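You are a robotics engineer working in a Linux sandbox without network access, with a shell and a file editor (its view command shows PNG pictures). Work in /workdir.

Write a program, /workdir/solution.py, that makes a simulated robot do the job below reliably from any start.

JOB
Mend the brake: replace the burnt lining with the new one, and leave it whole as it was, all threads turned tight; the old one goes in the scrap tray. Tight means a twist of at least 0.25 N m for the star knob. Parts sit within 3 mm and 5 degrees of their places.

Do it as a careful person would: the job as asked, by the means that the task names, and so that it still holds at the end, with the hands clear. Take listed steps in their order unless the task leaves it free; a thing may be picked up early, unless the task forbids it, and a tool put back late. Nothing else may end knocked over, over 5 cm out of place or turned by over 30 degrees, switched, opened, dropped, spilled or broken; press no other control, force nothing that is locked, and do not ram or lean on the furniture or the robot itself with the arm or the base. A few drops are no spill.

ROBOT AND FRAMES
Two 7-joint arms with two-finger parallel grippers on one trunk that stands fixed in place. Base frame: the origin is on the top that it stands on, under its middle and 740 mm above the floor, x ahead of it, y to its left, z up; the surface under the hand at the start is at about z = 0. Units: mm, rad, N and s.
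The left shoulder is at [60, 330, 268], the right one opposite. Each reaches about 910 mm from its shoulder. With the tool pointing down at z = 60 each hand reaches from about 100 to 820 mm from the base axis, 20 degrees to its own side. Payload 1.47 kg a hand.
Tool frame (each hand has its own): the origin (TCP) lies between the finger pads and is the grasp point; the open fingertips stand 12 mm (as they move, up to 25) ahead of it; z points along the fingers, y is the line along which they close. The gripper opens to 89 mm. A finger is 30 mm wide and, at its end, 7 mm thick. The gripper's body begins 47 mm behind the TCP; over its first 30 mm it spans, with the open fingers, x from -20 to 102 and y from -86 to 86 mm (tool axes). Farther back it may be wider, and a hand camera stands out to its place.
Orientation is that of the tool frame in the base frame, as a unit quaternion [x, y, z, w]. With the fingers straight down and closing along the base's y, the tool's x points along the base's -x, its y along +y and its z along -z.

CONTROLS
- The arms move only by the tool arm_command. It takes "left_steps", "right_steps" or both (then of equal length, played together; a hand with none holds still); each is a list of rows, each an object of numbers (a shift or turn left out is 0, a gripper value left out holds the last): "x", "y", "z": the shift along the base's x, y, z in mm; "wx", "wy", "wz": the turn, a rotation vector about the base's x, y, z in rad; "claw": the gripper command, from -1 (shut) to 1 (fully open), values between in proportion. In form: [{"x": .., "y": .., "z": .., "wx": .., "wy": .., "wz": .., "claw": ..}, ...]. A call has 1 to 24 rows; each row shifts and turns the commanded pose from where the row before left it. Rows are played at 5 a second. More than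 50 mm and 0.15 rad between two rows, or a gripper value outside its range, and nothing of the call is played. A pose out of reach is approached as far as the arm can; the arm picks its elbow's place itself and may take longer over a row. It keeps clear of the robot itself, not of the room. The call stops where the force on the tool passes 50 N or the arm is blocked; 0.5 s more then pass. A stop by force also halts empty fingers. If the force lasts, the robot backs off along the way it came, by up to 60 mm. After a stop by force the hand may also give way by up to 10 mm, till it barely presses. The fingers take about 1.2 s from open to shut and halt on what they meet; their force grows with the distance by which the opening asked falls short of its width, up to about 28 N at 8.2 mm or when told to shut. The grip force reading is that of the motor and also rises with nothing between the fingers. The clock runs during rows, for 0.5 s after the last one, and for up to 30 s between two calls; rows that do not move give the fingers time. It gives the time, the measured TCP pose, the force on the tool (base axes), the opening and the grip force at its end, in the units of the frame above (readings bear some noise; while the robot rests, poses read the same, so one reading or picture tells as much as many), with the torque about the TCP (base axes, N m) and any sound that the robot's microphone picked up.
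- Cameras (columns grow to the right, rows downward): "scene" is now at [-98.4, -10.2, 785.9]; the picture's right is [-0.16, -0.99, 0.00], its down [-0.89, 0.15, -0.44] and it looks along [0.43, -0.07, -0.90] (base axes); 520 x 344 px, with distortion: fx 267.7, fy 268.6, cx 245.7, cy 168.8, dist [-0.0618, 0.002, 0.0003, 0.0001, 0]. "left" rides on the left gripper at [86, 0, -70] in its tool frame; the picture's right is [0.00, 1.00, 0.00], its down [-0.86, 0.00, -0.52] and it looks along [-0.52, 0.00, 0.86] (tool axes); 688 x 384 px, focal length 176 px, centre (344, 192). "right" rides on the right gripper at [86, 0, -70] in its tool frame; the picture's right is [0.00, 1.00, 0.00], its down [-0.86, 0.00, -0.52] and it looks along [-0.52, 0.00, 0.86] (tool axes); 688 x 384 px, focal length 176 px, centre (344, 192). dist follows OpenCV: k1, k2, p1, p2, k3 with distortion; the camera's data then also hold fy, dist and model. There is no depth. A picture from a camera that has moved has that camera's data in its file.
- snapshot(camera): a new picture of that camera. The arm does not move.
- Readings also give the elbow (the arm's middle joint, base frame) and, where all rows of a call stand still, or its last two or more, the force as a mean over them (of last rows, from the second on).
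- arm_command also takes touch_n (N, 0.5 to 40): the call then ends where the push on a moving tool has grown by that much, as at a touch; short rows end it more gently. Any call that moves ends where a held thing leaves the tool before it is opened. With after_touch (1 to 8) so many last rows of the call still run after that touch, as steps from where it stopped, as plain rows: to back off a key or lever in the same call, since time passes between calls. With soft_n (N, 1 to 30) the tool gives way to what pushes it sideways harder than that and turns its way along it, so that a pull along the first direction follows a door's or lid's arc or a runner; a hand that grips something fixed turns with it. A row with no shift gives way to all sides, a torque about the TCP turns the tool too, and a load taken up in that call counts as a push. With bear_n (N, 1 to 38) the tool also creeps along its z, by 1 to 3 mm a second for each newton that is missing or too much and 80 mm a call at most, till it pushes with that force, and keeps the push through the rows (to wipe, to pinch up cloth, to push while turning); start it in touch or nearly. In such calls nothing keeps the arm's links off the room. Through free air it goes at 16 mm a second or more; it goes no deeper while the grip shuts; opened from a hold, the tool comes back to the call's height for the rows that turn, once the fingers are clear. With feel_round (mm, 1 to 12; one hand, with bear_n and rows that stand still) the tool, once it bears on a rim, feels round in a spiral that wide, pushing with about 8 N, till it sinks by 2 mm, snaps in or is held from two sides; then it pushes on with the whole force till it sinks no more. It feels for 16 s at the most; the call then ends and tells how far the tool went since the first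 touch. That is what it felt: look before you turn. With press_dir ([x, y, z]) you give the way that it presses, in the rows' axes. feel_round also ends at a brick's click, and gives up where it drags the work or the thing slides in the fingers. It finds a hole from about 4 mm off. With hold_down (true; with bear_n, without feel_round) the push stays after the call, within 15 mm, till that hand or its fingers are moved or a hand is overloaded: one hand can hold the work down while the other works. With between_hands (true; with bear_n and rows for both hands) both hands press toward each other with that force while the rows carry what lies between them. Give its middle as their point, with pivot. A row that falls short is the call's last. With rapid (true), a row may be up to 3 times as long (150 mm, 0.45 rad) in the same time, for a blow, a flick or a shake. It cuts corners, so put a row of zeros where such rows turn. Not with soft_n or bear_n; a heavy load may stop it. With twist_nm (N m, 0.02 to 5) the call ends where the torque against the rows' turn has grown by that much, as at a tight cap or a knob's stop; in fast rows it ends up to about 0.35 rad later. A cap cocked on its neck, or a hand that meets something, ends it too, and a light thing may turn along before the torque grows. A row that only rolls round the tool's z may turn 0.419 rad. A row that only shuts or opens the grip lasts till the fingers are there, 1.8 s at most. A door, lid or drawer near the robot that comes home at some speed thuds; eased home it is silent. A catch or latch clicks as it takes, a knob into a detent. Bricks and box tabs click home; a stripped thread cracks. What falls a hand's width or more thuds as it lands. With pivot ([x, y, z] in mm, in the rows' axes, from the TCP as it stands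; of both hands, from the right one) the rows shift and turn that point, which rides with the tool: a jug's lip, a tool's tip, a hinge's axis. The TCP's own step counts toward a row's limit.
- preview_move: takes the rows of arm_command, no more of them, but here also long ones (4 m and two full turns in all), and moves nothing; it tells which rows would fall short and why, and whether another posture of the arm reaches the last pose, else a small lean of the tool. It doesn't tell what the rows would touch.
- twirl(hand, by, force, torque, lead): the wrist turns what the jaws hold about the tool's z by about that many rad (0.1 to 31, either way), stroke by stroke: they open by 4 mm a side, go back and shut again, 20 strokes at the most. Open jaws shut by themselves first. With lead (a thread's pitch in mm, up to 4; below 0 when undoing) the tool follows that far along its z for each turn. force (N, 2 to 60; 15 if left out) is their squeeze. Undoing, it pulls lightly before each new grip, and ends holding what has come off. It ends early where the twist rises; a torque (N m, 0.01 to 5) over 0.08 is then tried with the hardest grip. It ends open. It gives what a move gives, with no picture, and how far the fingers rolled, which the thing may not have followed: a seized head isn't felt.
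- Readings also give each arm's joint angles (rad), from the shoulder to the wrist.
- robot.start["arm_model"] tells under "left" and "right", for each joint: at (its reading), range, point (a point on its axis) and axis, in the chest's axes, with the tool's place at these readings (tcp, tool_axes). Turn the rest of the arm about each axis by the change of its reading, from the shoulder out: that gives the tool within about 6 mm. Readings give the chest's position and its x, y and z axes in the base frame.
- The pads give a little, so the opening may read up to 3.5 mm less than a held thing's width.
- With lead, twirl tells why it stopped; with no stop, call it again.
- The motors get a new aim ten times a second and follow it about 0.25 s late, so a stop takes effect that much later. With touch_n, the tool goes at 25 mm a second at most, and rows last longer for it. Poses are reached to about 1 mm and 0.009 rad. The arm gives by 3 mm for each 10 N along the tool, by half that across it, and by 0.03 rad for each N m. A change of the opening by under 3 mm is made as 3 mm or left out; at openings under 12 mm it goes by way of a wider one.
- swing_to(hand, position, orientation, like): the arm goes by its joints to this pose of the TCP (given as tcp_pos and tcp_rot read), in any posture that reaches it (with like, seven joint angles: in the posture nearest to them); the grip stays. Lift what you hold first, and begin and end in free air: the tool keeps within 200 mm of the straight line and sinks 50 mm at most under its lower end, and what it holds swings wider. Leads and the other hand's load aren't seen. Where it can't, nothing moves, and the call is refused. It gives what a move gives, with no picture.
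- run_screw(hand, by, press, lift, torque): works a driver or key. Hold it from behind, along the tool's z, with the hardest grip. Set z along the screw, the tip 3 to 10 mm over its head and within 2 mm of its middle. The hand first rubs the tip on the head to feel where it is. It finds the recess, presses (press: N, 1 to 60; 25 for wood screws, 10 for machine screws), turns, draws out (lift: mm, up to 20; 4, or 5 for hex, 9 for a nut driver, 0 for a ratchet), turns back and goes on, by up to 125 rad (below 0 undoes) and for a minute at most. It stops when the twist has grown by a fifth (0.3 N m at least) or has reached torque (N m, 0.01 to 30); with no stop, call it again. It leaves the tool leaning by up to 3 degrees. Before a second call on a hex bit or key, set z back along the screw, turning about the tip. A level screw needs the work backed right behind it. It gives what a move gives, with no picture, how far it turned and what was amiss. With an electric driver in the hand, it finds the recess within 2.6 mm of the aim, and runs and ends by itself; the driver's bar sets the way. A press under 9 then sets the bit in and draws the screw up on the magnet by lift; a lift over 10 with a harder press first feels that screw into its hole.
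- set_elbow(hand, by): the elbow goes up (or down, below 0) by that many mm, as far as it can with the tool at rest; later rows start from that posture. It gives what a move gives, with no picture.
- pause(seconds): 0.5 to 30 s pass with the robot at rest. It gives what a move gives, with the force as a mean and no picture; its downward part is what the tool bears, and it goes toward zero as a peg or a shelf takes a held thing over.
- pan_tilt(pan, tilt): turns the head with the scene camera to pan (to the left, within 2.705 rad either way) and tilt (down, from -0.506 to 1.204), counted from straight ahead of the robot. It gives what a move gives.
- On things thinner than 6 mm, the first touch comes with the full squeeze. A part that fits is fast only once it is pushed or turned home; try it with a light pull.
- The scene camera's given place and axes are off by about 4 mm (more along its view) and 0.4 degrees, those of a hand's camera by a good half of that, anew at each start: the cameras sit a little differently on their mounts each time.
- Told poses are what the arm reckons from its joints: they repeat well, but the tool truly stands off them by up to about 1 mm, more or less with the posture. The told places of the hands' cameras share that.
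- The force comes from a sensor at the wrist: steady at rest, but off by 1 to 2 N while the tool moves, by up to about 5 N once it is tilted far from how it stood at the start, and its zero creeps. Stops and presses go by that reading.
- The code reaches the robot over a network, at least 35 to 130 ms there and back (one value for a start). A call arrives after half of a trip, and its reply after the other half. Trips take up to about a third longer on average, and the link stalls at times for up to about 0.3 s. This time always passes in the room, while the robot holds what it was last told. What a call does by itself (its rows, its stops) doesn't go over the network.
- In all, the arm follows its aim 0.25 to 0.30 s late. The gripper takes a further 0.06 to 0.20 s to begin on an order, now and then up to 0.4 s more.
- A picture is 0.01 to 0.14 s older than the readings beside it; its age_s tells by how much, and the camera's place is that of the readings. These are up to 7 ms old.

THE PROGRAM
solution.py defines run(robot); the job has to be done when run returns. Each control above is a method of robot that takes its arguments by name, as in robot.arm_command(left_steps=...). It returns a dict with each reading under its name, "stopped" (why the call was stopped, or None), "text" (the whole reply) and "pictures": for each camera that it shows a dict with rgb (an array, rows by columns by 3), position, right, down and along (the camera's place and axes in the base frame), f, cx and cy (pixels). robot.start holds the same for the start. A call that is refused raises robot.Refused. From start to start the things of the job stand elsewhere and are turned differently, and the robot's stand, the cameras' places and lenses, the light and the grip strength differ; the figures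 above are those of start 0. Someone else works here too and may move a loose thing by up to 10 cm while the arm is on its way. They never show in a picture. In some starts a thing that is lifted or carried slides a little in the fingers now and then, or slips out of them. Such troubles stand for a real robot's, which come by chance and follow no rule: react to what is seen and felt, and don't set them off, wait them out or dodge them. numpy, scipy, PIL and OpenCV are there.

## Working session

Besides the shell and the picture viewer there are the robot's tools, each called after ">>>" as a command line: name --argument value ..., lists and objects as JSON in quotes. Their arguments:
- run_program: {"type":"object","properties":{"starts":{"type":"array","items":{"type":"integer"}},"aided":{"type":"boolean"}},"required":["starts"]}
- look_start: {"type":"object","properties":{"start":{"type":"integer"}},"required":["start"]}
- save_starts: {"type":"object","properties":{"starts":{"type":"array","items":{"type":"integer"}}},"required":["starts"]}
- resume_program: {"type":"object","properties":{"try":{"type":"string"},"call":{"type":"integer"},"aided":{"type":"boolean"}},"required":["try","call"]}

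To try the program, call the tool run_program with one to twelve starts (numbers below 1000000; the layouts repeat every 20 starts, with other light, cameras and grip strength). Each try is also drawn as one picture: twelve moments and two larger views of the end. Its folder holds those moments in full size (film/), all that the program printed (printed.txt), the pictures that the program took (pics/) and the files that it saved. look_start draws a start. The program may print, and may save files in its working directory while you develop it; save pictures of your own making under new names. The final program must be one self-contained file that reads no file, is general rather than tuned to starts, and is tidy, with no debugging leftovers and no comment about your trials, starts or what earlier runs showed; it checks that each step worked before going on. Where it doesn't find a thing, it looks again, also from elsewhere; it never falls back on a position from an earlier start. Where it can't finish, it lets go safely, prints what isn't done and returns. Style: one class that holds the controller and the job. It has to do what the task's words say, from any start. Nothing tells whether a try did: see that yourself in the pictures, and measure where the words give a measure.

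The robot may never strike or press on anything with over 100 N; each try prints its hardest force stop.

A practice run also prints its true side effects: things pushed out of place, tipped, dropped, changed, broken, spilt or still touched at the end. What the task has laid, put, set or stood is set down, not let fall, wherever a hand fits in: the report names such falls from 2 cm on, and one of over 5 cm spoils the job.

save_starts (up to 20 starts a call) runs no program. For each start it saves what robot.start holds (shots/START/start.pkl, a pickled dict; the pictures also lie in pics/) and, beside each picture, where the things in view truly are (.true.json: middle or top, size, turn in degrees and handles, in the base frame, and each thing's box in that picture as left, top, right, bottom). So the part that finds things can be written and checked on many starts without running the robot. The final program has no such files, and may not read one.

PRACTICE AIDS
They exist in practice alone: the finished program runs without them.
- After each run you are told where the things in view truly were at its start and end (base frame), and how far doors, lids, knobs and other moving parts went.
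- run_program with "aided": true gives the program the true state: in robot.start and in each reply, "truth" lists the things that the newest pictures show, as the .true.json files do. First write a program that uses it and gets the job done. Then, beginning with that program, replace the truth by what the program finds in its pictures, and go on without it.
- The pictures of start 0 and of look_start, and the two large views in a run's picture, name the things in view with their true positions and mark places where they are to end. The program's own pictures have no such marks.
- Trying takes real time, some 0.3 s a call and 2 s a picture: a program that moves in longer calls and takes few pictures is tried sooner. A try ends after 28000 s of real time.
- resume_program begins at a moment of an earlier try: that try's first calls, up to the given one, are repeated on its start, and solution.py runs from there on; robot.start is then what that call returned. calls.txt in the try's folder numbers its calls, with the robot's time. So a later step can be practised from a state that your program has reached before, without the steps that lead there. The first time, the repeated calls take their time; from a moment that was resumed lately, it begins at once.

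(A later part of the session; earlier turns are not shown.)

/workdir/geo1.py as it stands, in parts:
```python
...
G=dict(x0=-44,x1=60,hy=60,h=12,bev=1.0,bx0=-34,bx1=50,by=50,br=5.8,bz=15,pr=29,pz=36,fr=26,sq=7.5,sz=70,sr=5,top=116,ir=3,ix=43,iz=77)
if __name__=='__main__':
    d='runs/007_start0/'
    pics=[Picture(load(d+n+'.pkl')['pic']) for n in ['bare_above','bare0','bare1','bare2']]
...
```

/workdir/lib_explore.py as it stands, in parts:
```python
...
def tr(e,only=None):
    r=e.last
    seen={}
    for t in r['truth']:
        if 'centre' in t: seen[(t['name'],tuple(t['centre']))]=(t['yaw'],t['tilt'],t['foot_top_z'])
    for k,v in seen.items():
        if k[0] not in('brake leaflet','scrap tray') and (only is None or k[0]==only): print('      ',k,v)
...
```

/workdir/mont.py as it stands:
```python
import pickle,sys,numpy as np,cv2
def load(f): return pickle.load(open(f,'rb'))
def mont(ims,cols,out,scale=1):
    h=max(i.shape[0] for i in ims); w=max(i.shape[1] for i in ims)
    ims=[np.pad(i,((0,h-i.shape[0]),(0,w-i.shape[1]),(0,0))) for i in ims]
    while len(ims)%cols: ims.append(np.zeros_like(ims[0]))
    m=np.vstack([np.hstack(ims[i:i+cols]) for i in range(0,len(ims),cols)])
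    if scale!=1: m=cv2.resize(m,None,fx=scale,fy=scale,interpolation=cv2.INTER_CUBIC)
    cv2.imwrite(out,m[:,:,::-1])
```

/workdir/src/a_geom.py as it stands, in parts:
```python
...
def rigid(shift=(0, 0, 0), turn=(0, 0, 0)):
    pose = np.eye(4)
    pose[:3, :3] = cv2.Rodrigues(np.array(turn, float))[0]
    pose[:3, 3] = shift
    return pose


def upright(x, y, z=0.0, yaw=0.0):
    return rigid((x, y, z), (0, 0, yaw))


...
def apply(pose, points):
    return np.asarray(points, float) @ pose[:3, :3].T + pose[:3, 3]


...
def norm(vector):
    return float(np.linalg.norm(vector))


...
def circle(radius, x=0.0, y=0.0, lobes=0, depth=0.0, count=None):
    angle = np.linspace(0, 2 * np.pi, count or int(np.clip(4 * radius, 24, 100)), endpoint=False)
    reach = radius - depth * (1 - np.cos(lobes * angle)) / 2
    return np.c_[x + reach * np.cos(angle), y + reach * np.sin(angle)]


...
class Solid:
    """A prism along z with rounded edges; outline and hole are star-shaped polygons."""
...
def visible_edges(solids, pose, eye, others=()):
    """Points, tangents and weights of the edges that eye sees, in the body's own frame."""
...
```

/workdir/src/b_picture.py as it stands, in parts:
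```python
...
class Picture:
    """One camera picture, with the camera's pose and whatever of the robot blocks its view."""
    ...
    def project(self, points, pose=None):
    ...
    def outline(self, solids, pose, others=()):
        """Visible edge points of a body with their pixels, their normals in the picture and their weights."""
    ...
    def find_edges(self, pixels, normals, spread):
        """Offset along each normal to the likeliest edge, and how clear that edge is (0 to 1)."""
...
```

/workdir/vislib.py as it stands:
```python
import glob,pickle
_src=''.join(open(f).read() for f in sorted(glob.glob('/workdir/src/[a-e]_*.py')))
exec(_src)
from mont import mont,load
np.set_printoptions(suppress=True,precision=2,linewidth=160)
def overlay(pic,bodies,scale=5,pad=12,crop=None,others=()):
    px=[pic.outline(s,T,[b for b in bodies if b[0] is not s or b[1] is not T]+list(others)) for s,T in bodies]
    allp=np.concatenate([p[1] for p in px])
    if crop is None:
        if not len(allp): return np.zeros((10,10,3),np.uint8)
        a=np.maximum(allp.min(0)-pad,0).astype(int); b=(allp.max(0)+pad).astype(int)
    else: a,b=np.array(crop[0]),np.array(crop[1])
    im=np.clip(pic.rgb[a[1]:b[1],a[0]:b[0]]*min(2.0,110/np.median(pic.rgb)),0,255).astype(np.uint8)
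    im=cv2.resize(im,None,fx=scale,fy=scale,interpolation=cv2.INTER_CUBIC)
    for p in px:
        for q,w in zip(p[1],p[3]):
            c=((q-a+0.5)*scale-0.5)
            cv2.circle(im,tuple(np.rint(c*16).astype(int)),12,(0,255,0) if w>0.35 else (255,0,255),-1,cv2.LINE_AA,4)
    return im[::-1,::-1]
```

>>> run_program --starts '[1,5,6,7,13]' --aided true

```text
start 1: the program ran to its end; ended at 210 s after 148 calls; force stops 1, the hardest at 50 N; side effects: none; picture: runs/008_start1/film.png
truly, at the start (base frame, mm): lining middle [279.0, 207.0, 6.0], turned 61.0 degrees; brake disc middle [310.0, 50.0, 58.0], turned -90.0 degrees; lining middle [322.0, 50.0, 69.0], turned -90.0 degrees; spring plate middle [310.0, 50.0, 91.0], turned -90.0 degrees; star knob middle [310.0, 50.0, 119.0], turned -90.0 degrees; burnt lining middle [322.0, 50.0, 46.0], turned -90.0 degrees; scrap top [454.0, -218.0, 4.0], turned -73.0 degrees; scrap tray middle [454.0, -218.0, 13.0], turned -73.0 degrees; brake leaflet middle [642.0, 112.0, 133.0], turned -104.0 degrees
truly, at the end (base frame, mm): lining middle [279.0, 207.0, 6.0], turned 61.0 degrees; brake disc middle [260.0, -189.0, 7.0], turned -90.0 degrees; lining middle [372.0, 279.0, 6.0], turned -91.0 degrees; spring plate middle [390.0, 181.0, 16.0], turned -90.0 degrees; star knob middle [300.0, -99.0, 12.0], turned 100.0 degrees; burnt lining middle [322.0, 50.0, 46.0], turned -90.0 degrees; scrap top [454.0, -218.0, 4.0], turned -73.0 degrees; scrap tray middle [454.0, -218.0, 13.0], turned -73.0 degrees; brake leaflet middle [642.0, 112.0, 133.0], turned -104.0 degrees
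th
put knob 130.4 [299.5, -100.1, 32.7] [-0.3 -0.1  0.1] F [0.1, 0.2, 0.3] T [-0.02, 0.02, 0.0] gap 45.3 26.5
grip spring 143.7 [310.2, 50.5, 100.1] [-0.1  0.   0. ] F [-0.2, -0.3, 0.1] T [0.0, -0.03, -0.01] gap 48.0 28.0
lift 147.2 [309.9, 50.8, 164.5] [-0.1  0.   0. ] F [-0.1, -0.1, -1.6] T [0.01, -0.01, -0.01] gap 48.0 27.6
   stopped: stopped in row 6 (left hand): the force on the tool changed by as much as was asked; the commanded pose now lies on the row's line, as far along as th
put spring 152.1 [390.0, 180.6, 24.9] [-0.1  0.   0. ] F [0.5, -0.4, 0.1] T [-0.01, 0.02, 0.01] gap 48.0 27.4
grip lining 165.8 [310.0, 50.6, 88.0] [ 0.1 -0.1  0.1] F [0.0, 0.2, 0.5] T [-0.02, 0.0, -0.01] gap 52.1 26.7
lift 169.8 [310.2, 49.3, 164.6] [ 0.1 -0.1  0.1] F [-0.3, 0.1, -0.5] T [-0.02, -0.03, -0.01] gap 52.1 27.6
   stopped: stopped in row 7 (left hand): the force on the tool changed by as much as was asked; the commanded pose now lies on the row's line, as far along as th
put lining 175.0 [360.4, 279.0, 23.8] [ 0.2 -0.1  0.1] F [0.2, 0.2, -0.3] T [-0.02, -0.01, -0.01] gap 52.1 26.6
grip disc 188.6 [309.8, 49.9, 76.2] [-0.3 -0.1 -0.2] F [-0.8, -2.1, 2.1] T [-0.02, 0.02, 0.0] gap 49.9 27.1
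lift 192.9 [309.7, 51.1, 165.7] [-0.1  0.1 -0. ] F [-0.1, 0.0, -1.7] T [0.01, -0.01, 0.0] gap 49.9 26.8
   stopped: stopped in row 6 (left hand): the force on the tool changed by as much as was asked; the commanded pose now lies on the row's line, as far along as th
put disc 198.3 [259.6, -189.0, 25.5] [-0.1  0.1 -0.1] F [0.0, -0.1, -1.6] T [0.01, 0.0, -0.01] gap 49.9 27.6
   stopped: stopped in row 3 (left hand): the force on the tool passed its limit at 50 N (the readings are from after the stop); the commanded pose is now the mea
OFF [np.float64(310.0), np.float64(50.0), 63.7] [0. 0. 0.] clock: 210.3
left_tcp_pos: [308.7, 49.3, 70.0]
left_tcp_rot: [0.003, 1.0, 0.003, -0.001]
left_wrist_force: [-1.3, 3.1, 4.7]
left_wrist_torque: [-0.16, -0.1, -0.05]
left_finger_gap: 66.0
left_grasp_force: 0.0
left_joint angles: [1.609, -0.019, -0.764, 2.576, -0.03, 0.586, -2.276]
left_elbow: [95.1, 2
       ('lining', (279.0, 207.0, 6.0)) (61.0, 0, [0.0, 11.0])
       ('brake disc', (260.0, -189.0, 7.0)) (-90.0, 0, [0.0, 13.0])
       ('lining', (372.0, 279.0, 6.0)) (-91.0, 0, [0.0, 11.0])
       ('spring plate', (390.0, 181.0, 16.0)) (-90.0, 0, [0.0, 32.0])
       ('star knob', (300.0, -99.0, 12.0)) (100.0, 0, [0.0, 24.0])
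       ('burnt lining', (322.0, 50.0, 46.0)) (-90.0, 0, [40.0, 51.0])

start 5: the program ran to its end; ended at 206 s after 142 calls; force stops 1, the hardest at 50 N; side effects: none; picture: runs/008_start5/film.png
truly, at the start (base frame, mm): lining middle [181.0, 319.0, 6.0], turned -133.0 degrees; brake disc middle [310.0, 100.0, 58.0], turned -90.0 degrees; lining middle [322.0, 100.0, 69.0], turned -90.0 degrees; spring plate middle [310.0, 100.0, 91.0], turned -90.0 degrees; star knob middle [310.0, 100.0, 119.0], turned -90.0 degrees; burnt lining middle [322.0, 100.0, 46.0], turned -90.0 degrees; scrap top [230.0, -153.0, 4.0], turned -104.0 degrees; brake leaflet middle [645.0, 89.0, 133.0], turned -79.0 degrees
truly, at the end (base frame, mm): lining middle [181.0, 319.0, 6.0], turned -133.0 degrees; brake disc middle [310.0, 350.0, 7.0], turned -90.0 degrees; lining middle [401.0, 290.0, 6.0], turned -90.0 degrees; spring plate middle [369.0, -40.0, 16.0], turned -90.0 degrees; star knob middle [300.0, 251.0, 12.0], turned -77.0 degrees; burnt lining middle [321.0, 100.0, 46.0], turned -90.0 degrees; scrap top [230.0, -153.0, 4.0], turned -104.0 degrees; scrap tray middle [230.0, -153.0, 13.0], turned -104.0 degrees; brake leaflet middle [645.0, 89.0, 133.0], turned -79.0 degrees
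e, as far along as th
put knob 122.8 [300.2, 250.7, 32.6] [-0.  -0.2  0.2] F [0.1, 0.3, 0.3] T [0.01, -0.02, 0.0] gap 45.1 27.4
grip spring 136.6 [310.2, 100.1, 99.8] [ 0.2  0.1 -0.1] F [0.2, -0.2, 0.3] T [0.04, 0.04, 0.01] gap 48.1 27.6
lift 140.2 [309.5, 99.8, 164.2] [ 0.1  0.1 -0.1] F [0.4, -0.1, -1.8] T [0.03, 0.05, 0.0] gap 48.1 27.4
   stopped: stopped in row 6 (left hand): the force on the tool changed by as much as was asked; the commanded pose now lies on the row's line, as far along as th
put spring 145.0 [369.5, -40.0, 25.3] [-0.   0.2 -0.1] F [0.1, 0.1, -1.5] T [0.01, 0.0, 0.0] gap 48.1 27.2
grip lining 158.9 [310.3, 100.1, 87.3] [ 0.   0.  -0.1] F [0.2, 0.2, 0.2] T [-0.02, 0.02, 0.0] gap 52.1 28.0
lift 162.9 [311.1, 99.1, 164.4] [ 0.  -0.1 -0.1] F [0.2, -0.1, -0.1] T [0.03, 0.01, 0.0] gap 52.1 26.7
   stopped: stopped in row 7 (left hand): the force on the tool changed by as much as was asked; the commanded pose now lies on the row's line, as far along as th
put lining 168.5 [390.3, 289.8, 23.2] [-0.2 -0.2 -0.1] F [0.3, -0.2, 0.6] T [0.03, 0.02, 0.01] gap 52.1 27.6
grip disc 182.3 [310.7, 100.3, 75.8] [ 0.1  0.1 -0.2] F [0.0, 0.1, 0.6] T [0.02, 0.0, 0.01] gap 50.0 27.7
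lift 186.7 [310.7, 99.8, 165.7] [-0.   0.1 -0.1] F [0.2, -0.1, -1.9] T [0.02, 0.02, 0.01] gap 50.0 27.2
   stopped: stopped in row 6 (left hand): the force on the tool changed by as much as was asked; the commanded pose now lies on the row's line, as far along as th
put disc 193.8 [309.5, 349.5, 25.2] [ 0.1  0.1 -0.2] F [0.1, 0.1, -1.4] T [0.0, 0.02, 0.01] gap 50.0 27.4
   stopped: stopped in row 3 (left hand): the force on the tool passed its limit at 50 N (the readings are from after the stop); the commanded pose is now the mea
OFF [np.float64(310.0), np.float64(100.0), 63.7] [0. 0. 0.] clock: 206.2
left_tcp_pos: [310.1, 100.3, 69.7]
left_tcp_rot: [-0.003, 1.0, 0.006, -0.003]
left_wrist_force: [0.1, 0.3, 0.0]
left_wrist_torque: [0.0, 0.01, 0.01]
left_finger_gap: 65.9
left_grasp_force: 0.0
left_joint angles: [1.41, -0.15, -0.689, 2.69, -0.18, 0.588, -2.257]
left_elbow: [92.0, 339.2,
       ('lining', (181.0, 319.0, 6.0)) (-133.0, 0, [0.0, 11.0])
       ('brake disc', (310.0, 350.0, 7.0)) (-90.0, 0, [0.0, 13.0])
       ('lining', (401.0, 290.0, 6.0)) (-90.0, 0, [0.0, 11.0])
       ('spring plate', (369.0, -40.0, 16.0)) (-90.0, 0, [0.0, 32.0])
       ('star knob', (300.0, 251.0, 12.0)) (-77.0, 0, [0.0, 24.0])
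       ('burnt lining', (321.0, 100.0, 46.0)) (-90.0, 0, [40.0, 51.0])

start 6: the program ran to its end; ended at 189 s after 129 calls; force stops 0; side effects: rb rotor is still touched; picture: runs/008_start6/film.png
truly, at the start (base frame, mm): lining middle [406.0, 141.0, 6.0], turned -40.0 degrees; brake disc middle [260.0, 0.0, 58.0], turned -90.0 degrees; lining middle [272.0, 0.0, 69.0], turned -90.0 degrees; spring plate middle [260.0, 0.0, 91.0], turned -90.0 degrees; star knob middle [260.0, 0.0, 119.0], turned -90.0 degrees; burnt lining middle [272.0, 0.0, 46.0], turned -90.0 degrees; scrap top [227.0, -278.0, 4.0], turned -80.0 degrees; brake leaflet middle [616.0, -17.0, 133.0], turned -89.0 degrees; scrap tray middle [227.0, -278.0, 13.0], turned -80.0 degrees
truly, at the end (base frame, mm): lining middle [406.0, 141.0, 6.0], turned -40.0 degrees; brake disc middle [389.0, -210.0, 6.0], turned -90.0 degrees; lining middle [342.0, 210.0, 6.0], turned -90.0 degrees; spring plate middle [320.0, -140.0, 16.0], turned -90.0 degrees; star knob middle [251.0, 150.0, 12.0], turned -77.0 degrees; burnt lining middle [272.0, 0.0, 46.0], turned -90.0 degrees; scrap top [227.0, -278.0, 4.0], turned -80.0 degrees; scrap tray middle [227.0, -278.0, 13.0], turned -80.0 degrees; brake leaflet middle [616.0, -17.0, 133.0], turned -89.0 degrees
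.7
knob up 116.7 [260.0, -0.3, 165.3] [-0.2 -0.1  0.5] F [-0.6, 0.7, -0.2] T [-0.1, -0.08, 0.0] gap 45.2 26.4
       ('star knob', (260.0, 0.0, 145.0)) (-77.0, 0, [133.0, 157.0])
   stopped: stopped in row 6 (left hand): the force on the tool changed by as much as was asked; the commanded pose now lies on the row's line, as far along as th
put knob 121.8 [250.6, 149.5, 31.8] [-0.1  0.1  0.3] F [-0.6, 0.5, 0.4] T [-0.07, -0.08, 0.0] gap 45.2 26.0
grip spring 135.2 [259.7, 0.4, 100.1] [ 0.2 -0.2 -0.1] F [-0.3, 0.2, 0.2] T [-0.03, -0.03, 0.01] gap 48.0 27.0
lift 138.7 [259.8, 0.6, 164.6] [ 0.2 -0.2 -0.1] F [0.0, 0.5, -1.6] T [-0.08, 0.0, 0.0] gap 48.0 26.6
   stopped: stopped in row 6 (left hand): the force on the tool changed by as much as was asked; the commanded pose now lies on the row's line, as far along as th
put spring 143.6 [319.8, -140.1, 25.3] [ 0.2 -0.2 -0.1] F [-0.4, 0.0, -1.4] T [-0.01, -0.07, 0.01] gap 48.0 26.4
grip lining 156.9 [260.1, 0.3, 87.3] [-0.   0.1 -0.2] F [-0.1, 0.3, 0.2] T [-0.06, -0.02, 0.0] gap 51.9 26.1
lift 160.8 [260.3, 0.4, 164.0] [ 0.1  0.2 -0.2] F [0.1, 0.5, -0.7] T [-0.09, 0.02, 0.0] gap 51.9 26.2
   stopped: stopped in row 7 (left hand): the force on the tool changed by as much as was asked; the commanded pose now lies on the row's line, as far along as th
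put lining 166.3 [330.6, 210.4, 23.1] [ 0.1  0.2 -0.2] F [0.3, 0.4, -0.1] T [-0.08, -0.01, 0.01] gap 51.9 26.1
grip disc 181.1 [259.8, -0.3, 75.8] [-0.1 -0.2  0.1] F [0.2, 0.9, 0.5] T [-0.13, 0.03, 0.01] gap 50.0 26.4
lift 185.4 [259.8, -0.6, 165.5] [-0.1 -0.2  0.1] F [0.1, 0.2, -1.9] T [-0.03, 0.0, 0.0] gap 50.0 26.3
   stopped: stopped in row 4 (left hand): the held thing left the tool; the commanded pose is now the measured one
OFF [np.int64(390), np.int64(-210), 33] [0. 0. 0.] clock: 189.3
left_tcp_pos: [388.6, -210.5, 38.4]
left_tcp_rot: [-0.001, 1.0, 0.001, 0.001]
left_wrist_force: [0.0, 0.7, 0.0]
left_wrist_torque: [-0.1, -0.02, 0.01]
left_finger_gap: 6.0
left_grasp_force: 1.6
left_joint angles: [1.072, 0.773, -0.061, 1.48, 0.052, 0.89, -2.145]
left_elbow: [179.1, 119.
       ('lining', (406.0, 141.0, 6.0)) (-40.0, 0, [0.0, 11.0])
       ('brake disc', (389.0, -210.0, 6.0)) (-90.0, 0, [0.0, 13.0])
       ('lining', (342.0, 210.0, 6.0)) (-90.0, 0, [0.0, 11.0])
       ('spring plate', (320.0, -140.0, 16.0)) (-90.0, 0, [0.0, 32.0])
       ('star knob', (251.0, 150.0, 12.0)) (-77.0, 0, [0.0, 24.0])
       ('burnt lining', (272.0, 0.0, 46.0)) (-90.0, 0, [40.0, 51.0])

start 7: the program ran to its end; ended at 210 s after 142 calls; force stops 1, the hardest at 50 N; side effects: none; picture: runs/008_start7/film.png
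truly, at the start (base frame, mm): lining middle [283.0, 294.0, 6.0], turned -123.0 degrees; brake disc middle [310.0, 50.0, 58.0], turned -90.0 degrees; lining middle [322.0, 50.0, 69.0], turned -90.0 degrees; spring plate middle [310.0, 50.0, 91.0], turned -90.0 degrees; star knob middle [310.0, 50.0, 119.0], turned -90.0 degrees; burnt lining middle [322.0, 50.0, 46.0], turned -90.0 degrees; scrap top [301.0, -167.0, 4.0], turned -109.0 degrees; brake leaflet middle [560.0, 54.0, 133.0], turned -98.0 degrees; scrap tray middle [301.0, -167.0, 13.0], turned -109.0 degrees
truly, at the end (base frame, mm): lining middle [283.0, 294.0, 6.0], turned -123.0 degrees; brake disc middle [391.0, -290.0, 7.0], turned -87.0 degrees; lining middle [382.0, 339.0, 6.0], turned -90.0 degrees; spring plate middle [390.0, 241.0, 16.0], turned -90.0 degrees; star knob middle [300.0, 200.0, 12.0], turned -78.0 degrees; burnt lining middle [322.0, 50.0, 46.0], turned -90.0 degrees; scrap top [301.0, -167.0, 4.0], turned -109.0 degrees; scrap tray middle [301.0, -167.0, 13.0], turned -109.0 degrees; brake leaflet middle [560.0, 54.0, 133.0], turned -98.0 degrees
he row's line, as far along as th
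put knob 121.6 [300.6, 199.6, 32.4] [0.3 0.2 0.1] F [0.0, 0.3, 0.5] T [-0.04, -0.06, 0.02] gap 45.2 26.0
grip spring 135.4 [309.9, 50.7, 99.7] [-0.2 -0.1  0. ] F [0.3, -0.1, 0.3] T [0.01, 0.04, 0.0] gap 47.9 25.7
lift 138.9 [309.8, 50.2, 164.6] [-0.2 -0.1  0. ] F [0.0, 0.2, -1.4] T [-0.05, 0.0, 0.0] gap 47.9 25.9
   stopped: stopped in row 7 (left hand): the force on the tool changed by as much as was asked; the commanded pose now lies on the row's line, as far along as th
put spring 144.6 [389.6, 241.0, 24.8] [-0.1 -0.1  0. ] F [-0.3, 0.4, 0.4] T [0.07, 0.01, 0.01] gap 47.9 26.0
grip lining 158.2 [310.2, 49.5, 87.5] [0.2 0.1 0. ] F [0.1, -0.3, 0.0] T [0.0, 0.0, 0.0] gap 52.0 25.2
lift 162.2 [310.3, 49.7, 164.2] [0.2 0.  0. ] F [0.0, 0.1, -0.6] T [-0.02, -0.01, -0.01] gap 52.0 25.8
   stopped: stopped in row 6 (left hand): the force on the tool changed by as much as was asked; the commanded pose now lies on the row's line, as far along as th
put lining 169.3 [370.5, 339.1, 23.8] [0.1 0.2 0. ] F [-0.3, 0.5, 1.1] T [-0.01, 0.0, 0.01] gap 52.0 25.6
grip disc 184.4 [310.1, 50.4, 75.8] [-0.3 -0.3 -0.1] F [0.3, 0.0, 0.5] T [0.0, 0.05, 0.0] gap 50.0 25.5
lift 188.8 [310.2, 50.4, 165.8] [-0.3 -0.3  0. ] F [0.1, 0.2, -1.8] T [-0.03, -0.01, 0.0] gap 50.0 25.7
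   stopped: stopped in row 6 (left hand): the force on the tool changed by as much as was asked; the commanded pose now lies on the row's line, as far along as th
put disc 194.9 [390.4, -290.1, 26.9] [-0.1 -0.2 -0.1] F [0.2, 0.2, -1.9] T [-0.04, 0.03, 0.0] gap 50.0 25.2
   stopped: stopped in row 3 (left hand): the force on the tool passed its limit at 50 N (the readings are from after the stop); the commanded pose is now the mea
OFF [np.float64(310.0), np.float64(50.0), 63.7] [0. 0. 0.] clock: 209.5
left_tcp_pos: [307.9, 50.5, 69.5]
left_tcp_rot: [-0.001, 1.0, 0.005, -0.003]
left_wrist_force: [0.1, 0.0, 0.2]
left_wrist_torque: [-0.01, 0.03, 0.0]
left_finger_gap: 66.3
left_grasp_force: 0.0
left_joint angles: [1.51, -0.017, -0.667, 2.576, -0.021, 0.59, -2.281]
left_elbow: [95.0, 295.
       ('lining', (283.0, 294.0, 6.0)) (-123.0, 0, [0.0, 11.0])
       ('brake disc', (391.0, -290.0, 7.0)) (-87.0, 0, [0.0, 13.0])
       ('lining', (382.0, 339.0, 6.0)) (-90.0, 0, [0.0, 11.0])
       ('spring plate', (390.0, 241.0, 16.0)) (-90.0, 0, [0.0, 32.0])
       ('star knob', (300.0, 200.0, 12.0)) (-78.0, 0, [0.0, 24.0])
       ('burnt lining', (322.0, 50.0, 46.0)) (-90.0, 0, [40.0, 51.0])

start 13: the program ran to its end; ended at 205 s after 142 calls; force stops 1, the hardest at 50 N; side effects: none; picture: runs/008_start13/film.png
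truly, at the start (base frame, mm): lining middle [333.0, 169.0, 6.0], turned 140.0 degrees; brake disc middle [310.0, 50.0, 58.0], turned -90.0 degrees; lining middle [322.0, 50.0, 69.0], turned -90.0 degrees; spring plate middle [310.0, 50.0, 91.0], turned -90.0 degrees; star knob middle [310.0, 50.0, 119.0], turned -90.0 degrees; burnt lining middle [322.0, 50.0, 46.0], turned -90.0 degrees; scrap top [384.0, -162.0, 4.0], turned -58.0 degrees; scrap tray middle [384.0, -162.0, 13.0], turned -58.0 degrees; brake leaflet middle [629.0, 105.0, 133.0], turned -99.0 degrees
truly, at the end (base frame, mm): lining middle [333.0, 169.0, 6.0], turned 140.0 degrees; brake disc middle [391.0, 338.0, 7.0], turned -90.0 degrees; lining middle [263.0, -230.0, 6.0], turned -91.0 degrees; spring plate middle [310.0, 279.0, 16.0], turned -90.0 degrees; star knob middle [251.0, -90.0, 12.0], turned -77.0 degrees; burnt lining middle [321.0, 50.0, 46.0], turned -90.0 degrees; scrap top [384.0, -162.0, 4.0], turned -58.0 degrees; scrap tray middle [384.0, -162.0, 13.0], turned -58.0 degrees; brake leaflet middle [629.0, 105.0, 133.0], turned -99.0 degrees
s th
put knob 119.5 [250.1, -90.5, 32.1] [ 0.1 -0.1 -0.1] F [0.1, 0.0, 0.0] T [-0.03, -0.01, -0.01] gap 45.2 26.5
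grip spring 133.1 [309.9, 49.9, 100.0] [0.2 0.1 0.2] F [0.0, 0.4, 0.5] T [-0.04, -0.01, -0.01] gap 48.0 28.1
lift 136.6 [310.1, 50.4, 164.8] [0.2 0.1 0.2] F [-0.2, 0.1, -1.6] T [-0.01, -0.03, -0.01] gap 48.0 27.8
   stopped: stopped in row 7 (left hand): the force on the tool changed by as much as was asked; the commanded pose now lies on the row's line, as far along as th
put spring 142.0 [310.0, 279.8, 24.9] [0.3 0.1 0.2] F [0.3, 0.2, -0.2] T [-0.03, 0.0, 0.01] gap 48.0 27.6
grip lining 156.4 [309.8, 51.0, 87.1] [-0.5 -0.1 -0.3] F [-0.3, 0.3, 0.3] T [-0.06, -0.01, -0.01] gap 52.0 27.8
lift 160.3 [310.3, 51.4, 164.2] [-0.3 -0.1 -0.3] F [-0.1, 0.3, -0.7] T [-0.04, 0.0, -0.01] gap 52.0 27.3
   stopped: stopped in row 6 (left hand): the force on the tool changed by as much as was asked; the commanded pose now lies on the row's line, as far along as th
put lining 166.9 [249.7, -229.9, 22.6] [-0.3 -0.  -0.5] F [-0.1, 0.0, 0.8] T [0.02, -0.04, 0.0] gap 52.0 27.0
grip disc 181.9 [310.1, 50.4, 74.9] [-0.1  0.   0.3] F [-0.4, -0.2, 0.5] T [0.0, -0.06, -0.01] gap 50.0 27.1
lift 186.2 [310.2, 50.9, 164.7] [ 0.2 -0.1  0.5] F [-0.3, 0.3, -1.5] T [-0.04, -0.04, -0.02] gap 50.0 27.6
   stopped: stopped in row 6 (left hand): the force on the tool changed by as much as was asked; the commanded pose now lies on the row's line, as far along as th
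put disc 192.7 [390.5, 339.4, 23.8] [-0.  -0.1  0.5] F [-0.2, 0.5, -1.2] T [-0.06, -0.04, -0.01] gap 50.0 27.3
   stopped: stopped in row 3 (left hand): the force on the tool passed its limit at 50 N (the readings are from after the stop); the commanded pose is now the mea
OFF [np.float64(310.0), np.float64(50.0), 63.7] [0. 0. 0.] clock: 205.4
left_tcp_pos: [308.5, 50.7, 70.1]
left_tcp_rot: [0.003, 1.0, 0.005, -0.004]
left_wrist_force: [0.2, 0.0, 0.2]
left_wrist_torque: [0.0, 0.02, 0.0]
left_finger_gap: 66.0
left_grasp_force: 0.1
left_joint angles: [2.368, -0.337, -1.567, 2.55, -0.553, 0.684, -1.895]
left_elbow: [166.0, 360.0
       ('lining', (333.0, 169.0, 6.0)) (140.0, 0, [0.0, 11.0])
       ('brake disc', (391.0, 338.0, 7.0)) (-90.0, 0, [0.0, 13.0])
       ('lining', (263.0, -230.0, 6.0)) (-91.0, 0, [0.0, 11.0])
       ('spring plate', (310.0, 279.0, 16.0)) (-90.0, 0, [0.0, 32.0])
       ('star knob', (251.0, -90.0, 12.0)) (-77.0, 0, [0.0, 24.0])
       ('burnt lining', (321.0, 50.0, 46.0)) (-90.0, 0, [40.0, 51.0])
```

```bash
cd /workdir; cat > geo2.py <<'EOF'
from vislib import *
import os,sys,json
def tipf(g): return float(np.interp(g,[0,16,28,38,46,52,56,64,75,89],[24.4,25.5,25.3,24.6,23.8,22.7,22,20.3,17.5,12.4]))
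def hand(gap):
    t=tipf(gap); S=[Solid(box(-20,35,-50,50),-110,-46)]
    for a,b in ((gap/2-1.5,gap/2+15),(-gap/2-15,-gap/2+1.5)): S.append(Solid(box(-17,17,a,b),-47,t+2))
    for a,b in ((gap/2+10,90),(-90,-gap/2-10)): S.append(Solid(box(-19,19,a,b),-60,t-30))
    return S
def tool(r,h='left'):
    T=np.eye(4); T[:3,:3]=Rotation.from_quat(r[h+'_tcp_rot']).as_matrix(); T[:3,3]=r[h+'_tcp_pos']; return T
def getpic(f):
    d=load(f); r=d['read']
    p=Picture(d['pic'],blockers=[(hand(r['left_finger_gap']),tool(r))]); p.tool=tool(r); p.truth=d['truth']; p.name=f
    return p
def models(g):
    S=[Solid(box(g['x0'],g['x1'],-g['hy'],g['hy']),0,g['h'],bevel=g['bev'])]
    for x in (g['bx0'],g['bx1']):
        for y in(-g['by'],g['by']): S.append(Solid(circle(g['br'],x,y,count=6),g['h'],g['bz'],bevel=0.3))
    S.append(Solid(circle(g['pr'],count=90),g['h'],g['pz'],weight=0.3))
    S.append(Solid(circle(g['fr'],count=90),g['pz'],40))
    S.append(Solid(box(-g['sq'],g['sq'],-g['sq'],g['sq']),40,g['sz']))
    S.append(Solid(circle(g['sr'],count=24),g['sz'],g['top'],bevel=1.2))
    S.append(Solid(circle(g['ir'],g['ix'],count=24),g['h'],g['iz'],bevel=1.2))
    f=lambda *a:Solid(box(*a),5.5-g['ft'],5.5+g['ft'],bevel=0.3)
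    L=[Solid(circle(g['lr'],count=90),0,g['lh'],circle(g['li'],count=44),bevel=g['lb']),f(24,g['f1'],-g['fw'],g['fw']),f(g['f1'],g['f2'],g['fs'],g['fw']),f(g['f1'],g['f2'],-g['fw'],-g['fs'])]
    D=[Solid(circle(g['dr'],count=90),0,g['dh'],box(-g['dq'],g['dq'],-g['dq'],g['dq']),bevel=g['db'])]
    P=[Solid(circle(g['yr'],count=90),0,g['yh'],circle(g['wi'],count=24),bevel=g['yb']),Solid(circle(g['cr'],count=48),g['yh'],g['wz'],circle(g['wi'],count=24),weight=0),Solid(circle(g['wr'],count=60),g['wz'],g['wh'],circle(g['wi'],count=24))]
    K=[Solid(circle(g['hr'],count=48),0,g['kz'],circle(g['ki'],count=24)),Solid(circle(g['kr'],lobes=7,depth=g['kd'],count=84),g['kz'],g['kh'],circle(g['ki'],count=24),bevel=g['kb'])]
    return dict(base=S,lining=L,burnt=L,disc=D,spring=P,knob=K)
G=dict(x0=-44,x1=60,hy=60,h=10,bev=1.5,bx0=-34,bx1=50,by=49.5,br=6.3,bz=14,pr=29,pz=35,fr=26,sq=7.5,sz=73,sr=5,top=117,ir=3.3,ix=42,iz=76,
 lr=26,lh=11,li=12,lb=0.5,ft=1.5,f1=37,f2=49,fw=9.5,fs=4.5,dr=25,dh=13,dq=8,db=0.7,yr=24,yh=8,yb=0.6,cr=13,wz=29,wr=15.5,wh=32,wi=5.7,hr=12,kz=9,ki=4.5,kr=23,kd=2.5,kh=24,kb=1.5)
if os.path.exists('G.json'): G.update(json.load(open('G.json')))
Z=dict(burnt=40,disc=51,lining=64,spring=75,knob=107)
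order=['knob','spring','lining','disc','burnt']
names={'knob':'star knob','spring':'spring plate','lining':'lining','disc':'brake disc','burnt':'burnt lining'}
def truth_pose(p,part,near=None):
    c=[t for t in p.truth if t['name']==names[part]]
    if not c: return None
    if near is not None: c.sort(key=lambda t:norm(np.array(t['centre'])-near))
    t=c[0]; a=np.radians(t['yaw']+90); xy=np.array(t['centre'][:2])-(11.5*np.array([np.cos(a),np.sin(a)]) if part in('lining','burnt') else 0)
    return upright(*xy,np.mean(t['foot_top_z'])-t['size'][2]/2,a)
runs={'007_start0':(310,100),'008_start1':(310,50),'008_start5':(310,100),'008_start6':(260,0),'008_start7':(310,50),'008_start13':(310,50)}
def problem():
    # blocks of unknowns; each sight = (picture, part, others, function of values)
    slack=[]; sights=[]
    def block(s): i=len(slack); slack.extend(s); return slice(i,i+len(s))
    info={}
    for run,A in runs.items():
        cam=block([3,3,3,.005,.005,.005]); bb=block([1,1,1,.002,.002,.002]); info[run]=(cam,bb)
        stackb={k:block([.4,.4,.1,1e-4,1e-4,.02]) for k in order}
        tab={}
        for f in sorted(glob.glob(f'runs/{run}/*.pkl')):
            n=os.path.basename(f)[:-4]; part,_,kind=n.partition('_')
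            if run.startswith('007') and (part in('disc','burnt') or kind in('low','pre')): continue
            p=getpic(f); pb=block([.2,.2,.2,3e-4,3e-4,3e-4])
            bodies=[]
            if not kind.startswith('table'):
                bodies.append(('base',upright(*A),[bb]))
                on=order if part=='full' else [] if part.startswith('bare') else order[order.index(part)+(kind=='held'):]
                for k in on: bodies.append((k,upright(*A,Z[k]),[bb,stackb[k]]))
                if kind=='held': bodies.append((part,truth_pose(p,part,p.tool[:3,3]),[block([1,1,1,.01,.01,.03])]))
            else:
                if part not in tab: tab[part]=(truth_pose(p,part,p.tool[:3,3]),block([1,1,.7,.002,.002,.03]))
                bodies.append((part,tab[part][0],[tab[part][1]]))
            sights.append((p,[cam,pb],bodies))
    return np.array(slack),sights,info
def chain(T,blocks,v):
    for b in blocks: T=T@rigid(v[b][:3],v[b][3:])
    return T
if __name__=='__main__':
    slack,sights,info=problem(); v=np.zeros(len(slack)); keys=list(G); n=len(slack)
    if os.path.exists('v.npy') and len(np.load('v.npy'))==n: v=np.load('v.npy')
    for spread in eval(sys.argv[1]):
        free=spread<2.2
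        M=models(G); Md={k:models({**G,k:G[k]+0.02}) for k in keys} if free else {}
        dep={k:[m for m in M if any(a.edges.shape!=b.edges.shape or np.abs(a.edges-b.edges).max()>1e-6 for a,b in zip(M[m],Md[k][m]))] for k in Md}
        Js=[];rs=[];ws=[]
        for p,cb,bodies in sights:
            p.pose=chain(p.told,cb,v); B=[(M[k],chain(T,b,v)) for k,T,b in bodies]
            for i,(k,T,bl) in enumerate(bodies):
                oth=B[:i]+B[i+1:]
                pts,px,nr,w=p.outline(*B[i],oth)
                if len(pts)<5: continue
                off,cl=p.find_edges(px,nr,spread)
                cols=[];J=[]
                for b in cb+bl:
                    for j in range(b.start,b.stop):
                        u=v.copy();u[j]+=slack[j]*1e-3
                        J.append(((p.project(apply(chain(T,bl,u),pts),chain(p.told,cb,u))-px)*nr).sum(1)/1e-3); cols.append(j)
                for gi,g in enumerate(keys):
                    if free and k in dep[g]:
                        q=visible_edges(Md[g][k],B[i][1],p.eye)[0]
                        d=np.linalg.norm(pts[:,None]-q[None],axis=2); a=d.argmin(1)
                        J.append(np.where(d.min(1)<0.06,((p.project(apply(B[i][1],q[a]))-px)*nr).sum(1)/0.02,0)); cols.append(n+gi)
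                Js.append((np.array(cols),np.array(J).T)); rs.append(-off); ws.append(w*cl)
        ch=np.zeros(n+len(keys))
        for it in range(5):
            H=np.eye(len(ch)); b=np.r_[v/slack,np.zeros(len(keys))]; e=[]
            for (c,J),r,w in zip(Js,rs,ws):
                rest=r+J@ch[c]; t=w/(1+(rest/(0.45*spread))**2)**2; e.append(np.abs(rest[w>0.3]))
                H[np.ix_(c,c)]+=J.T@(t[:,None]*J); b[c]+=J.T@(t*r)
            ch=-np.linalg.solve(H,b)
        v+=ch[:n]*slack
        for gi,g in enumerate(keys): G[g]+=float(np.clip(ch[n+gi],-1,1))
        for g in('bev','lb','db','yb','kb'): G[g]=max(G[g],0.1)
        print(spread,'median miss',np.median(np.concatenate(e)),flush=True)
    print({k:round(x,2) for k,x in G.items()})
    for run,(c,b) in info.items(): print(run,v[c][:3],np.degrees(v[c][3:]),v[b][:3],np.degrees(v[b][3:]))
    print('per view rms',np.std([v[cb[1]][:3] for _,cb,_ in sights],axis=0))
    json.dump(G,open('G.json','w')); np.save('v.npy',v)
EOF
rm -f G.json v.npy; time python3 geo2.py "[4,3,2.5,2,1.5,1.5,1.2,1,1,0.8,0.8]"
cat > geo3.py <<'EOF'
from geo2 import *
slack,sights,info=problem(); v=np.load('v.npy'); M=models(G); ims=[]
for pat in sys.argv[1:]:
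  for p,cb,bodies in sights:
    if pat in p.name:
        p.pose=chain(p.told,cb,v)
        B=[(M[k],chain(T,b,v)) for k,T,b in bodies]
        c=p.project(apply(B[-1][1],[0,0,8 if len(B)>1 or 'table' in p.name else 50]))
        ims.append(overlay(p,B,5,crop=(np.maximum(c-58,0).astype(int),(c+58).astype(int))))
mont(ims,3,'tmp/a.png')
EOF
python3 geo3.py start5/knob_held start5/spring_held start5/lining_held start5/disc_held start5/lining_table0 start5/full_2
```

```text
4 median miss 0.5853982660833714
3 median miss 0.4870307847236922
2.5 median miss 0.4600705173177838
2 median miss 0.28404749685307706
1.5 median miss 0.25991216031509407
1.5 median miss 0.24696047913416896
1.2 median miss 0.23872199193228555
1 median miss 0.2350642484206079
1 median miss 0.2332505077014748
0.8 median miss 0.2352607909345356
0.8 median miss 0.23396501277472254
{'x0': -42.78, 'x1': 58.07, 'hy': 58.53, 'h': 14.23, 'bev': 6.84, 'bx0': -33.08, 'bx1': 47.97, 'by': 48.01, 'br': 5.69, 'bz': 14.93, 'pr': 27.2, 'pz': 40.1, 'fr': 25.88, 'sq': 7.67, 'sz': 69.69, 'sr': 4.84, 'top': 115.0, 'ir': 4.38, 'ix': 41.59, 'iz': 73.76, 'lr': 25.9, 'lh': 9.19, 'li': 12.41, 'lb': 0.1, 'ft': 0.48, 'f1': 37.09, 'f2': 49.17, 'fw': 10.03, 'fs': 4.65, 'dr': 24.63, 'dh': 10.78, 'dq': 8.19, 'db': 0.1, 'yr': 24.03, 'yh': 7.17, 'yb': 0.1, 'cr': 13.0, 'wz': 27.7, 'wr': 15.32, 'wh': 31.29, 'wi': 6.31, 'hr': 12.0, 'kz': 8.97, 'ki': 5.5, 'kr': 22.81, 'kd': 1.86, 'kh': 22.03, 'kb': 0.1}
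007_start0 [-1.96 -1.87  4.81] [ 0.22  0.01 -0.11] [ 0.27  0.25 -0.18] [ 0.02 -0.01 -0.01]
008_start1 [-1.88 -1.76  3.03] [-0.11 -0.03  0.25] [-0.16 -0.06  0.04] [-0.03 -0.03 -0.03]
008_start5 [-0.92 -1.99  1.34] [-0.25 -0.05  0.03] [ 0.26  0.11 -0.11] [-0.01  0.   -0.04]
008_start6 [-0.26  2.04  1.62] [0.21 0.01 0.13] [ 0.99  0.5  -0.14] [ 0.   -0.07 -0.01]
008_start7 [ 1.35 -0.92  3.05] [ 0.05  0.06 -0.  ] [ 0.78  0.35 -0.09] [ 0.03 -0.02 -0.  ]
008_start13 [-0.29  0.13 -2.09] [ 0.09 -0.05 -0.19] [ 0.66 -0.87  0.15] [ 0.03 -0.01 -0.03]
per view rms [0.07 0.07 0.02]
real	2m43.395s
user	2m44.774s
sys	0m1.255s
```

View /workdir/tmp/a.png

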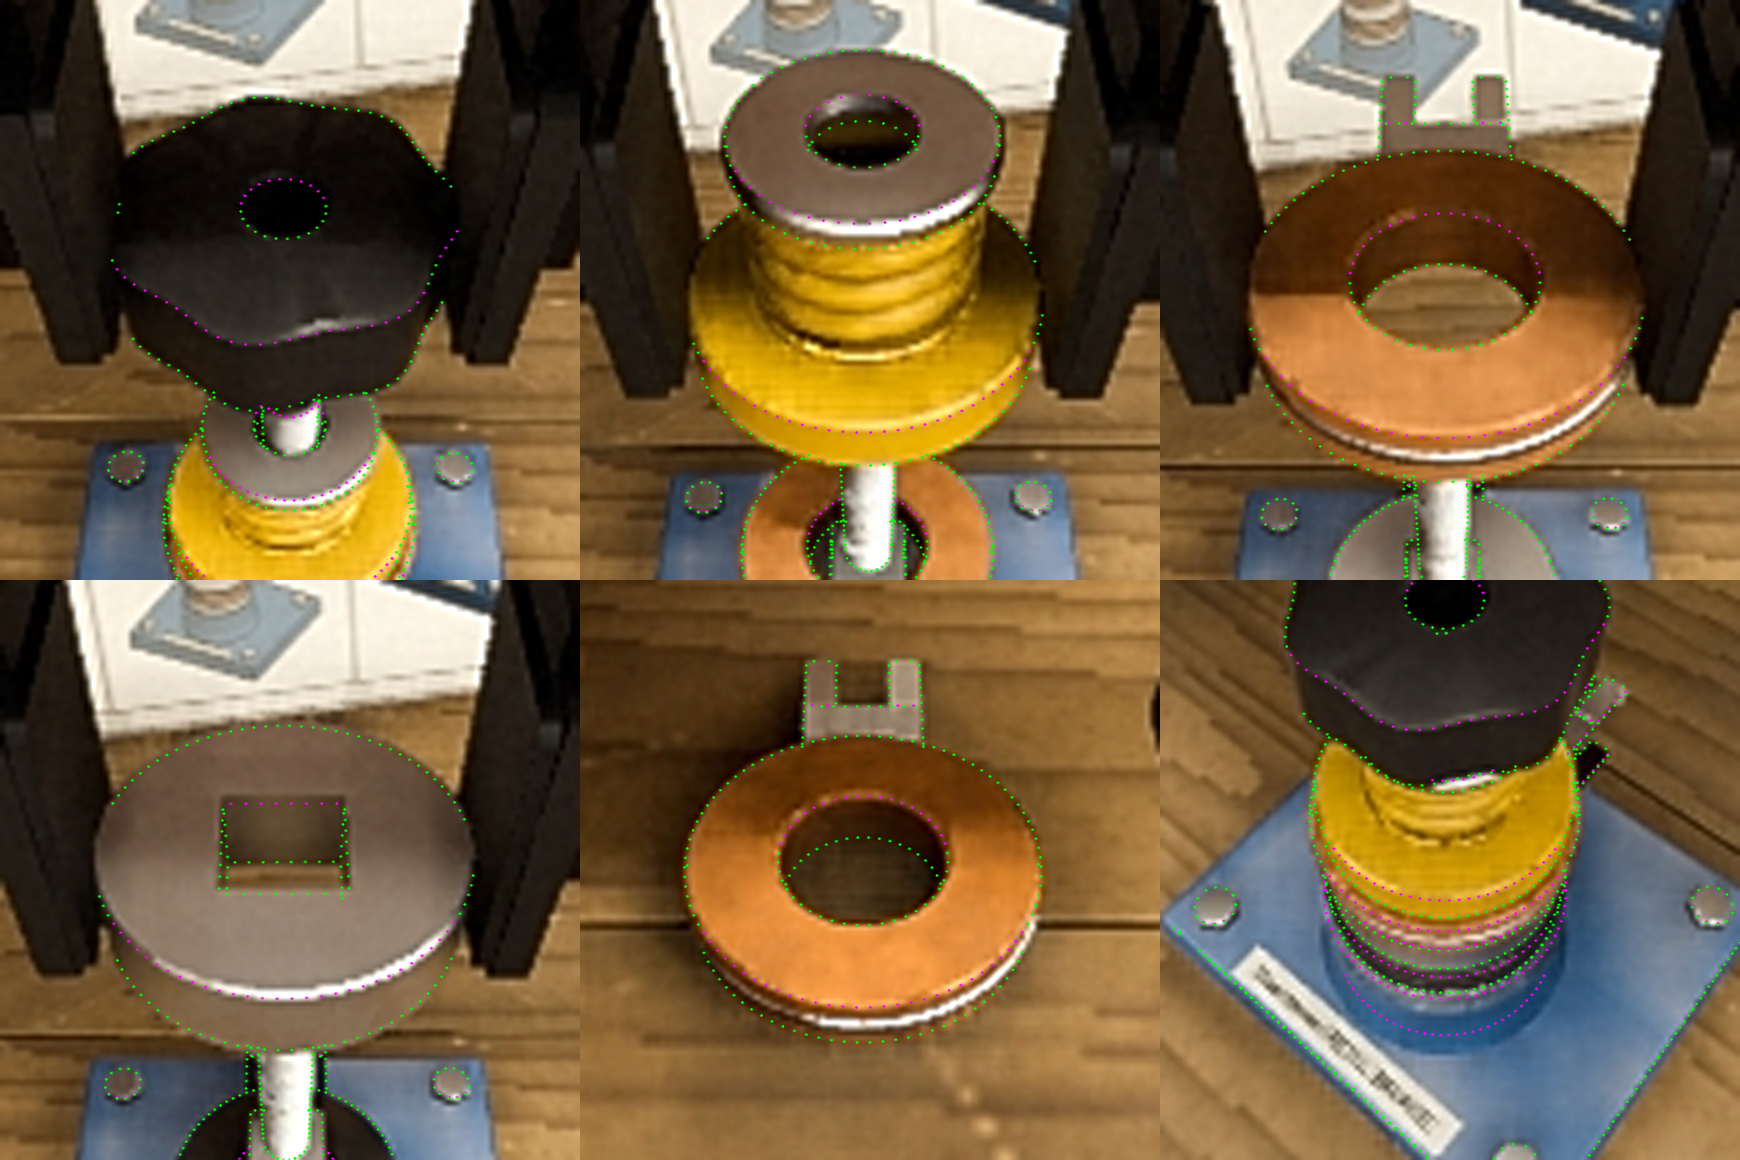

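```bash
cd /workdir; python3 - <<'EOF'
s=open('geo2.py').read()
s=s.replace("keys=list(G);","keys=[k for k in G if k not in FIX];")
s=s.replace("Z=dict(","FIX=dict(lh=11,dh=13,wh=32,kh=24,lr=26,dr=25,yr=24,kr=23,bev=1.5,pz=36,cr=13,hr=12,kz=9)\nG.update(FIX)\nZ=dict(")
s=s.replace("            p=getpic(f); pb=block([.2,.2,.2,3e-4,3e-4,3e-4])","            p=getpic(f)").replace("[cam,pb]","[cam]")
s=s.replace("    print('per view rms',np.std([v[cb[1]][:3] for _,cb,_ in sights],axis=0))\n","")
s=s.replace("Solid(circle(g['pr'],count=90),g['h'],g['pz'],weight=0.3)","Solid(circle(g['pr'],count=90),g['h'],g['pz'],weight=0)")
s=s.replace("circle(g['ki'],count=24),bevel=g['kb'])","circle(g['ki'],count=24),bevel=g['kb'])")
s=s.replace("x0=-44,x1=60,hy=60,h=10,bev=1.5,bx0=-34,bx1=50,by=49.5,br=6.3,bz=14,pr=29","x0=-43,x1=59,hy=59,h=12,bev=1.5,bx0=-33,bx1=48,by=48,br=6,bz=16,pr=28").replace("sq=7.5,sz=73","sq=7.7,sz=72").replace("ir=3.3","ir=4").replace("li=12,","li=12.4,").replace("fw=9.5","fw=10").replace("wi=5.7","wi=6.2").replace("ki=4.5","ki=5.5").replace("kd=2.5","kd=1.9").replace("kb=1.5","kb=0.8")
open('geo2.py','w').write(s)
EOF
rm -f G.json v.npy; time python3 geo2.py "[4,2.5,2.3,1.5,1.2,1,1,0.8,0.8]";python3 geo3.py start0/bare1 start0/bare2 start13/lining_grip start13/disc_held start1/disc_table1 start7/disc_table2
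```

```text
4 median miss 0.501713010239902
2.5 median miss 0.3802814079699024
2.3 median miss 0.370622609002354
1.5 median miss 0.3064936445153753
1.2 median miss 0.29553120511572994
1 median miss 0.29000008702361424
1 median miss 0.2883889027190563
0.8 median miss 0.28797829981709455
0.8 median miss 0.2853558273490171
{'x0': -42.33, 'x1': 58.5, 'hy': 58.58, 'h': 12.69, 'bev': 1.5, 'bx0': -33.05, 'bx1': 48.37, 'by': 48.36, 'br': 5.55, 'bz': 15.26, 'pr': 28.0, 'pz': 36, 'fr': 24.96, 'sq': 7.66, 'sz': 70.55, 'sr': 4.8, 'top': 115.98, 'ir': 4.33, 'ix': 41.65, 'iz': 74.67, 'lr': 26, 'lh': 11, 'li': 12.38, 'lb': 1.32, 'ft': 1.44, 'f1': 36.96, 'f2': 49.16, 'fw': 10.03, 'fs': 4.67, 'dr': 25, 'dh': 13, 'dq': 8.07, 'db': 0.86, 'yr': 24, 'yh': 7.99, 'yb': 0.51, 'cr': 13, 'wz': 28.59, 'wr': 15.3, 'wh': 32, 'wi': 6.31, 'hr': 12, 'kz': 9, 'ki': 5.36, 'kr': 23, 'kd': 1.87, 'kh': 24, 'kb': 1.44}
007_start0 [-2.01 -0.91  4.02] [ 0.33  0.02 -0.04] [0.43 0.11 0.11] [ 0.04 -0.01 -0.  ]
008_start1 [-1.97 -1.16  2.09] [-0.06  0.01  0.28] [-0.2  -0.12  0.06] [-0.06 -0.03 -0.01]
008_start5 [-0.98 -1.5   0.28] [-0.23 -0.03  0.1 ] [ 0.26  0.03 -0.13] [-0.04  0.04 -0.01]
008_start6 [-0.27  2.59  0.61] [0.26 0.01 0.12] [ 1.01  0.46 -0.23] [-0.01 -0.01 -0.03]
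008_start7 [ 1.27 -0.23  2.06] [ 0.15  0.08 -0.01] [ 0.85  0.26 -0.12] [0.02 0.01 0.03]
008_start13 [-0.32  0.62 -3.04] [ 0.13 -0.05 -0.15] [ 0.69 -1.    0.04] [ 0.01  0.02 -0.02]
real	1m45.515s
user	1m45.072s
sys	0m0.632s
```

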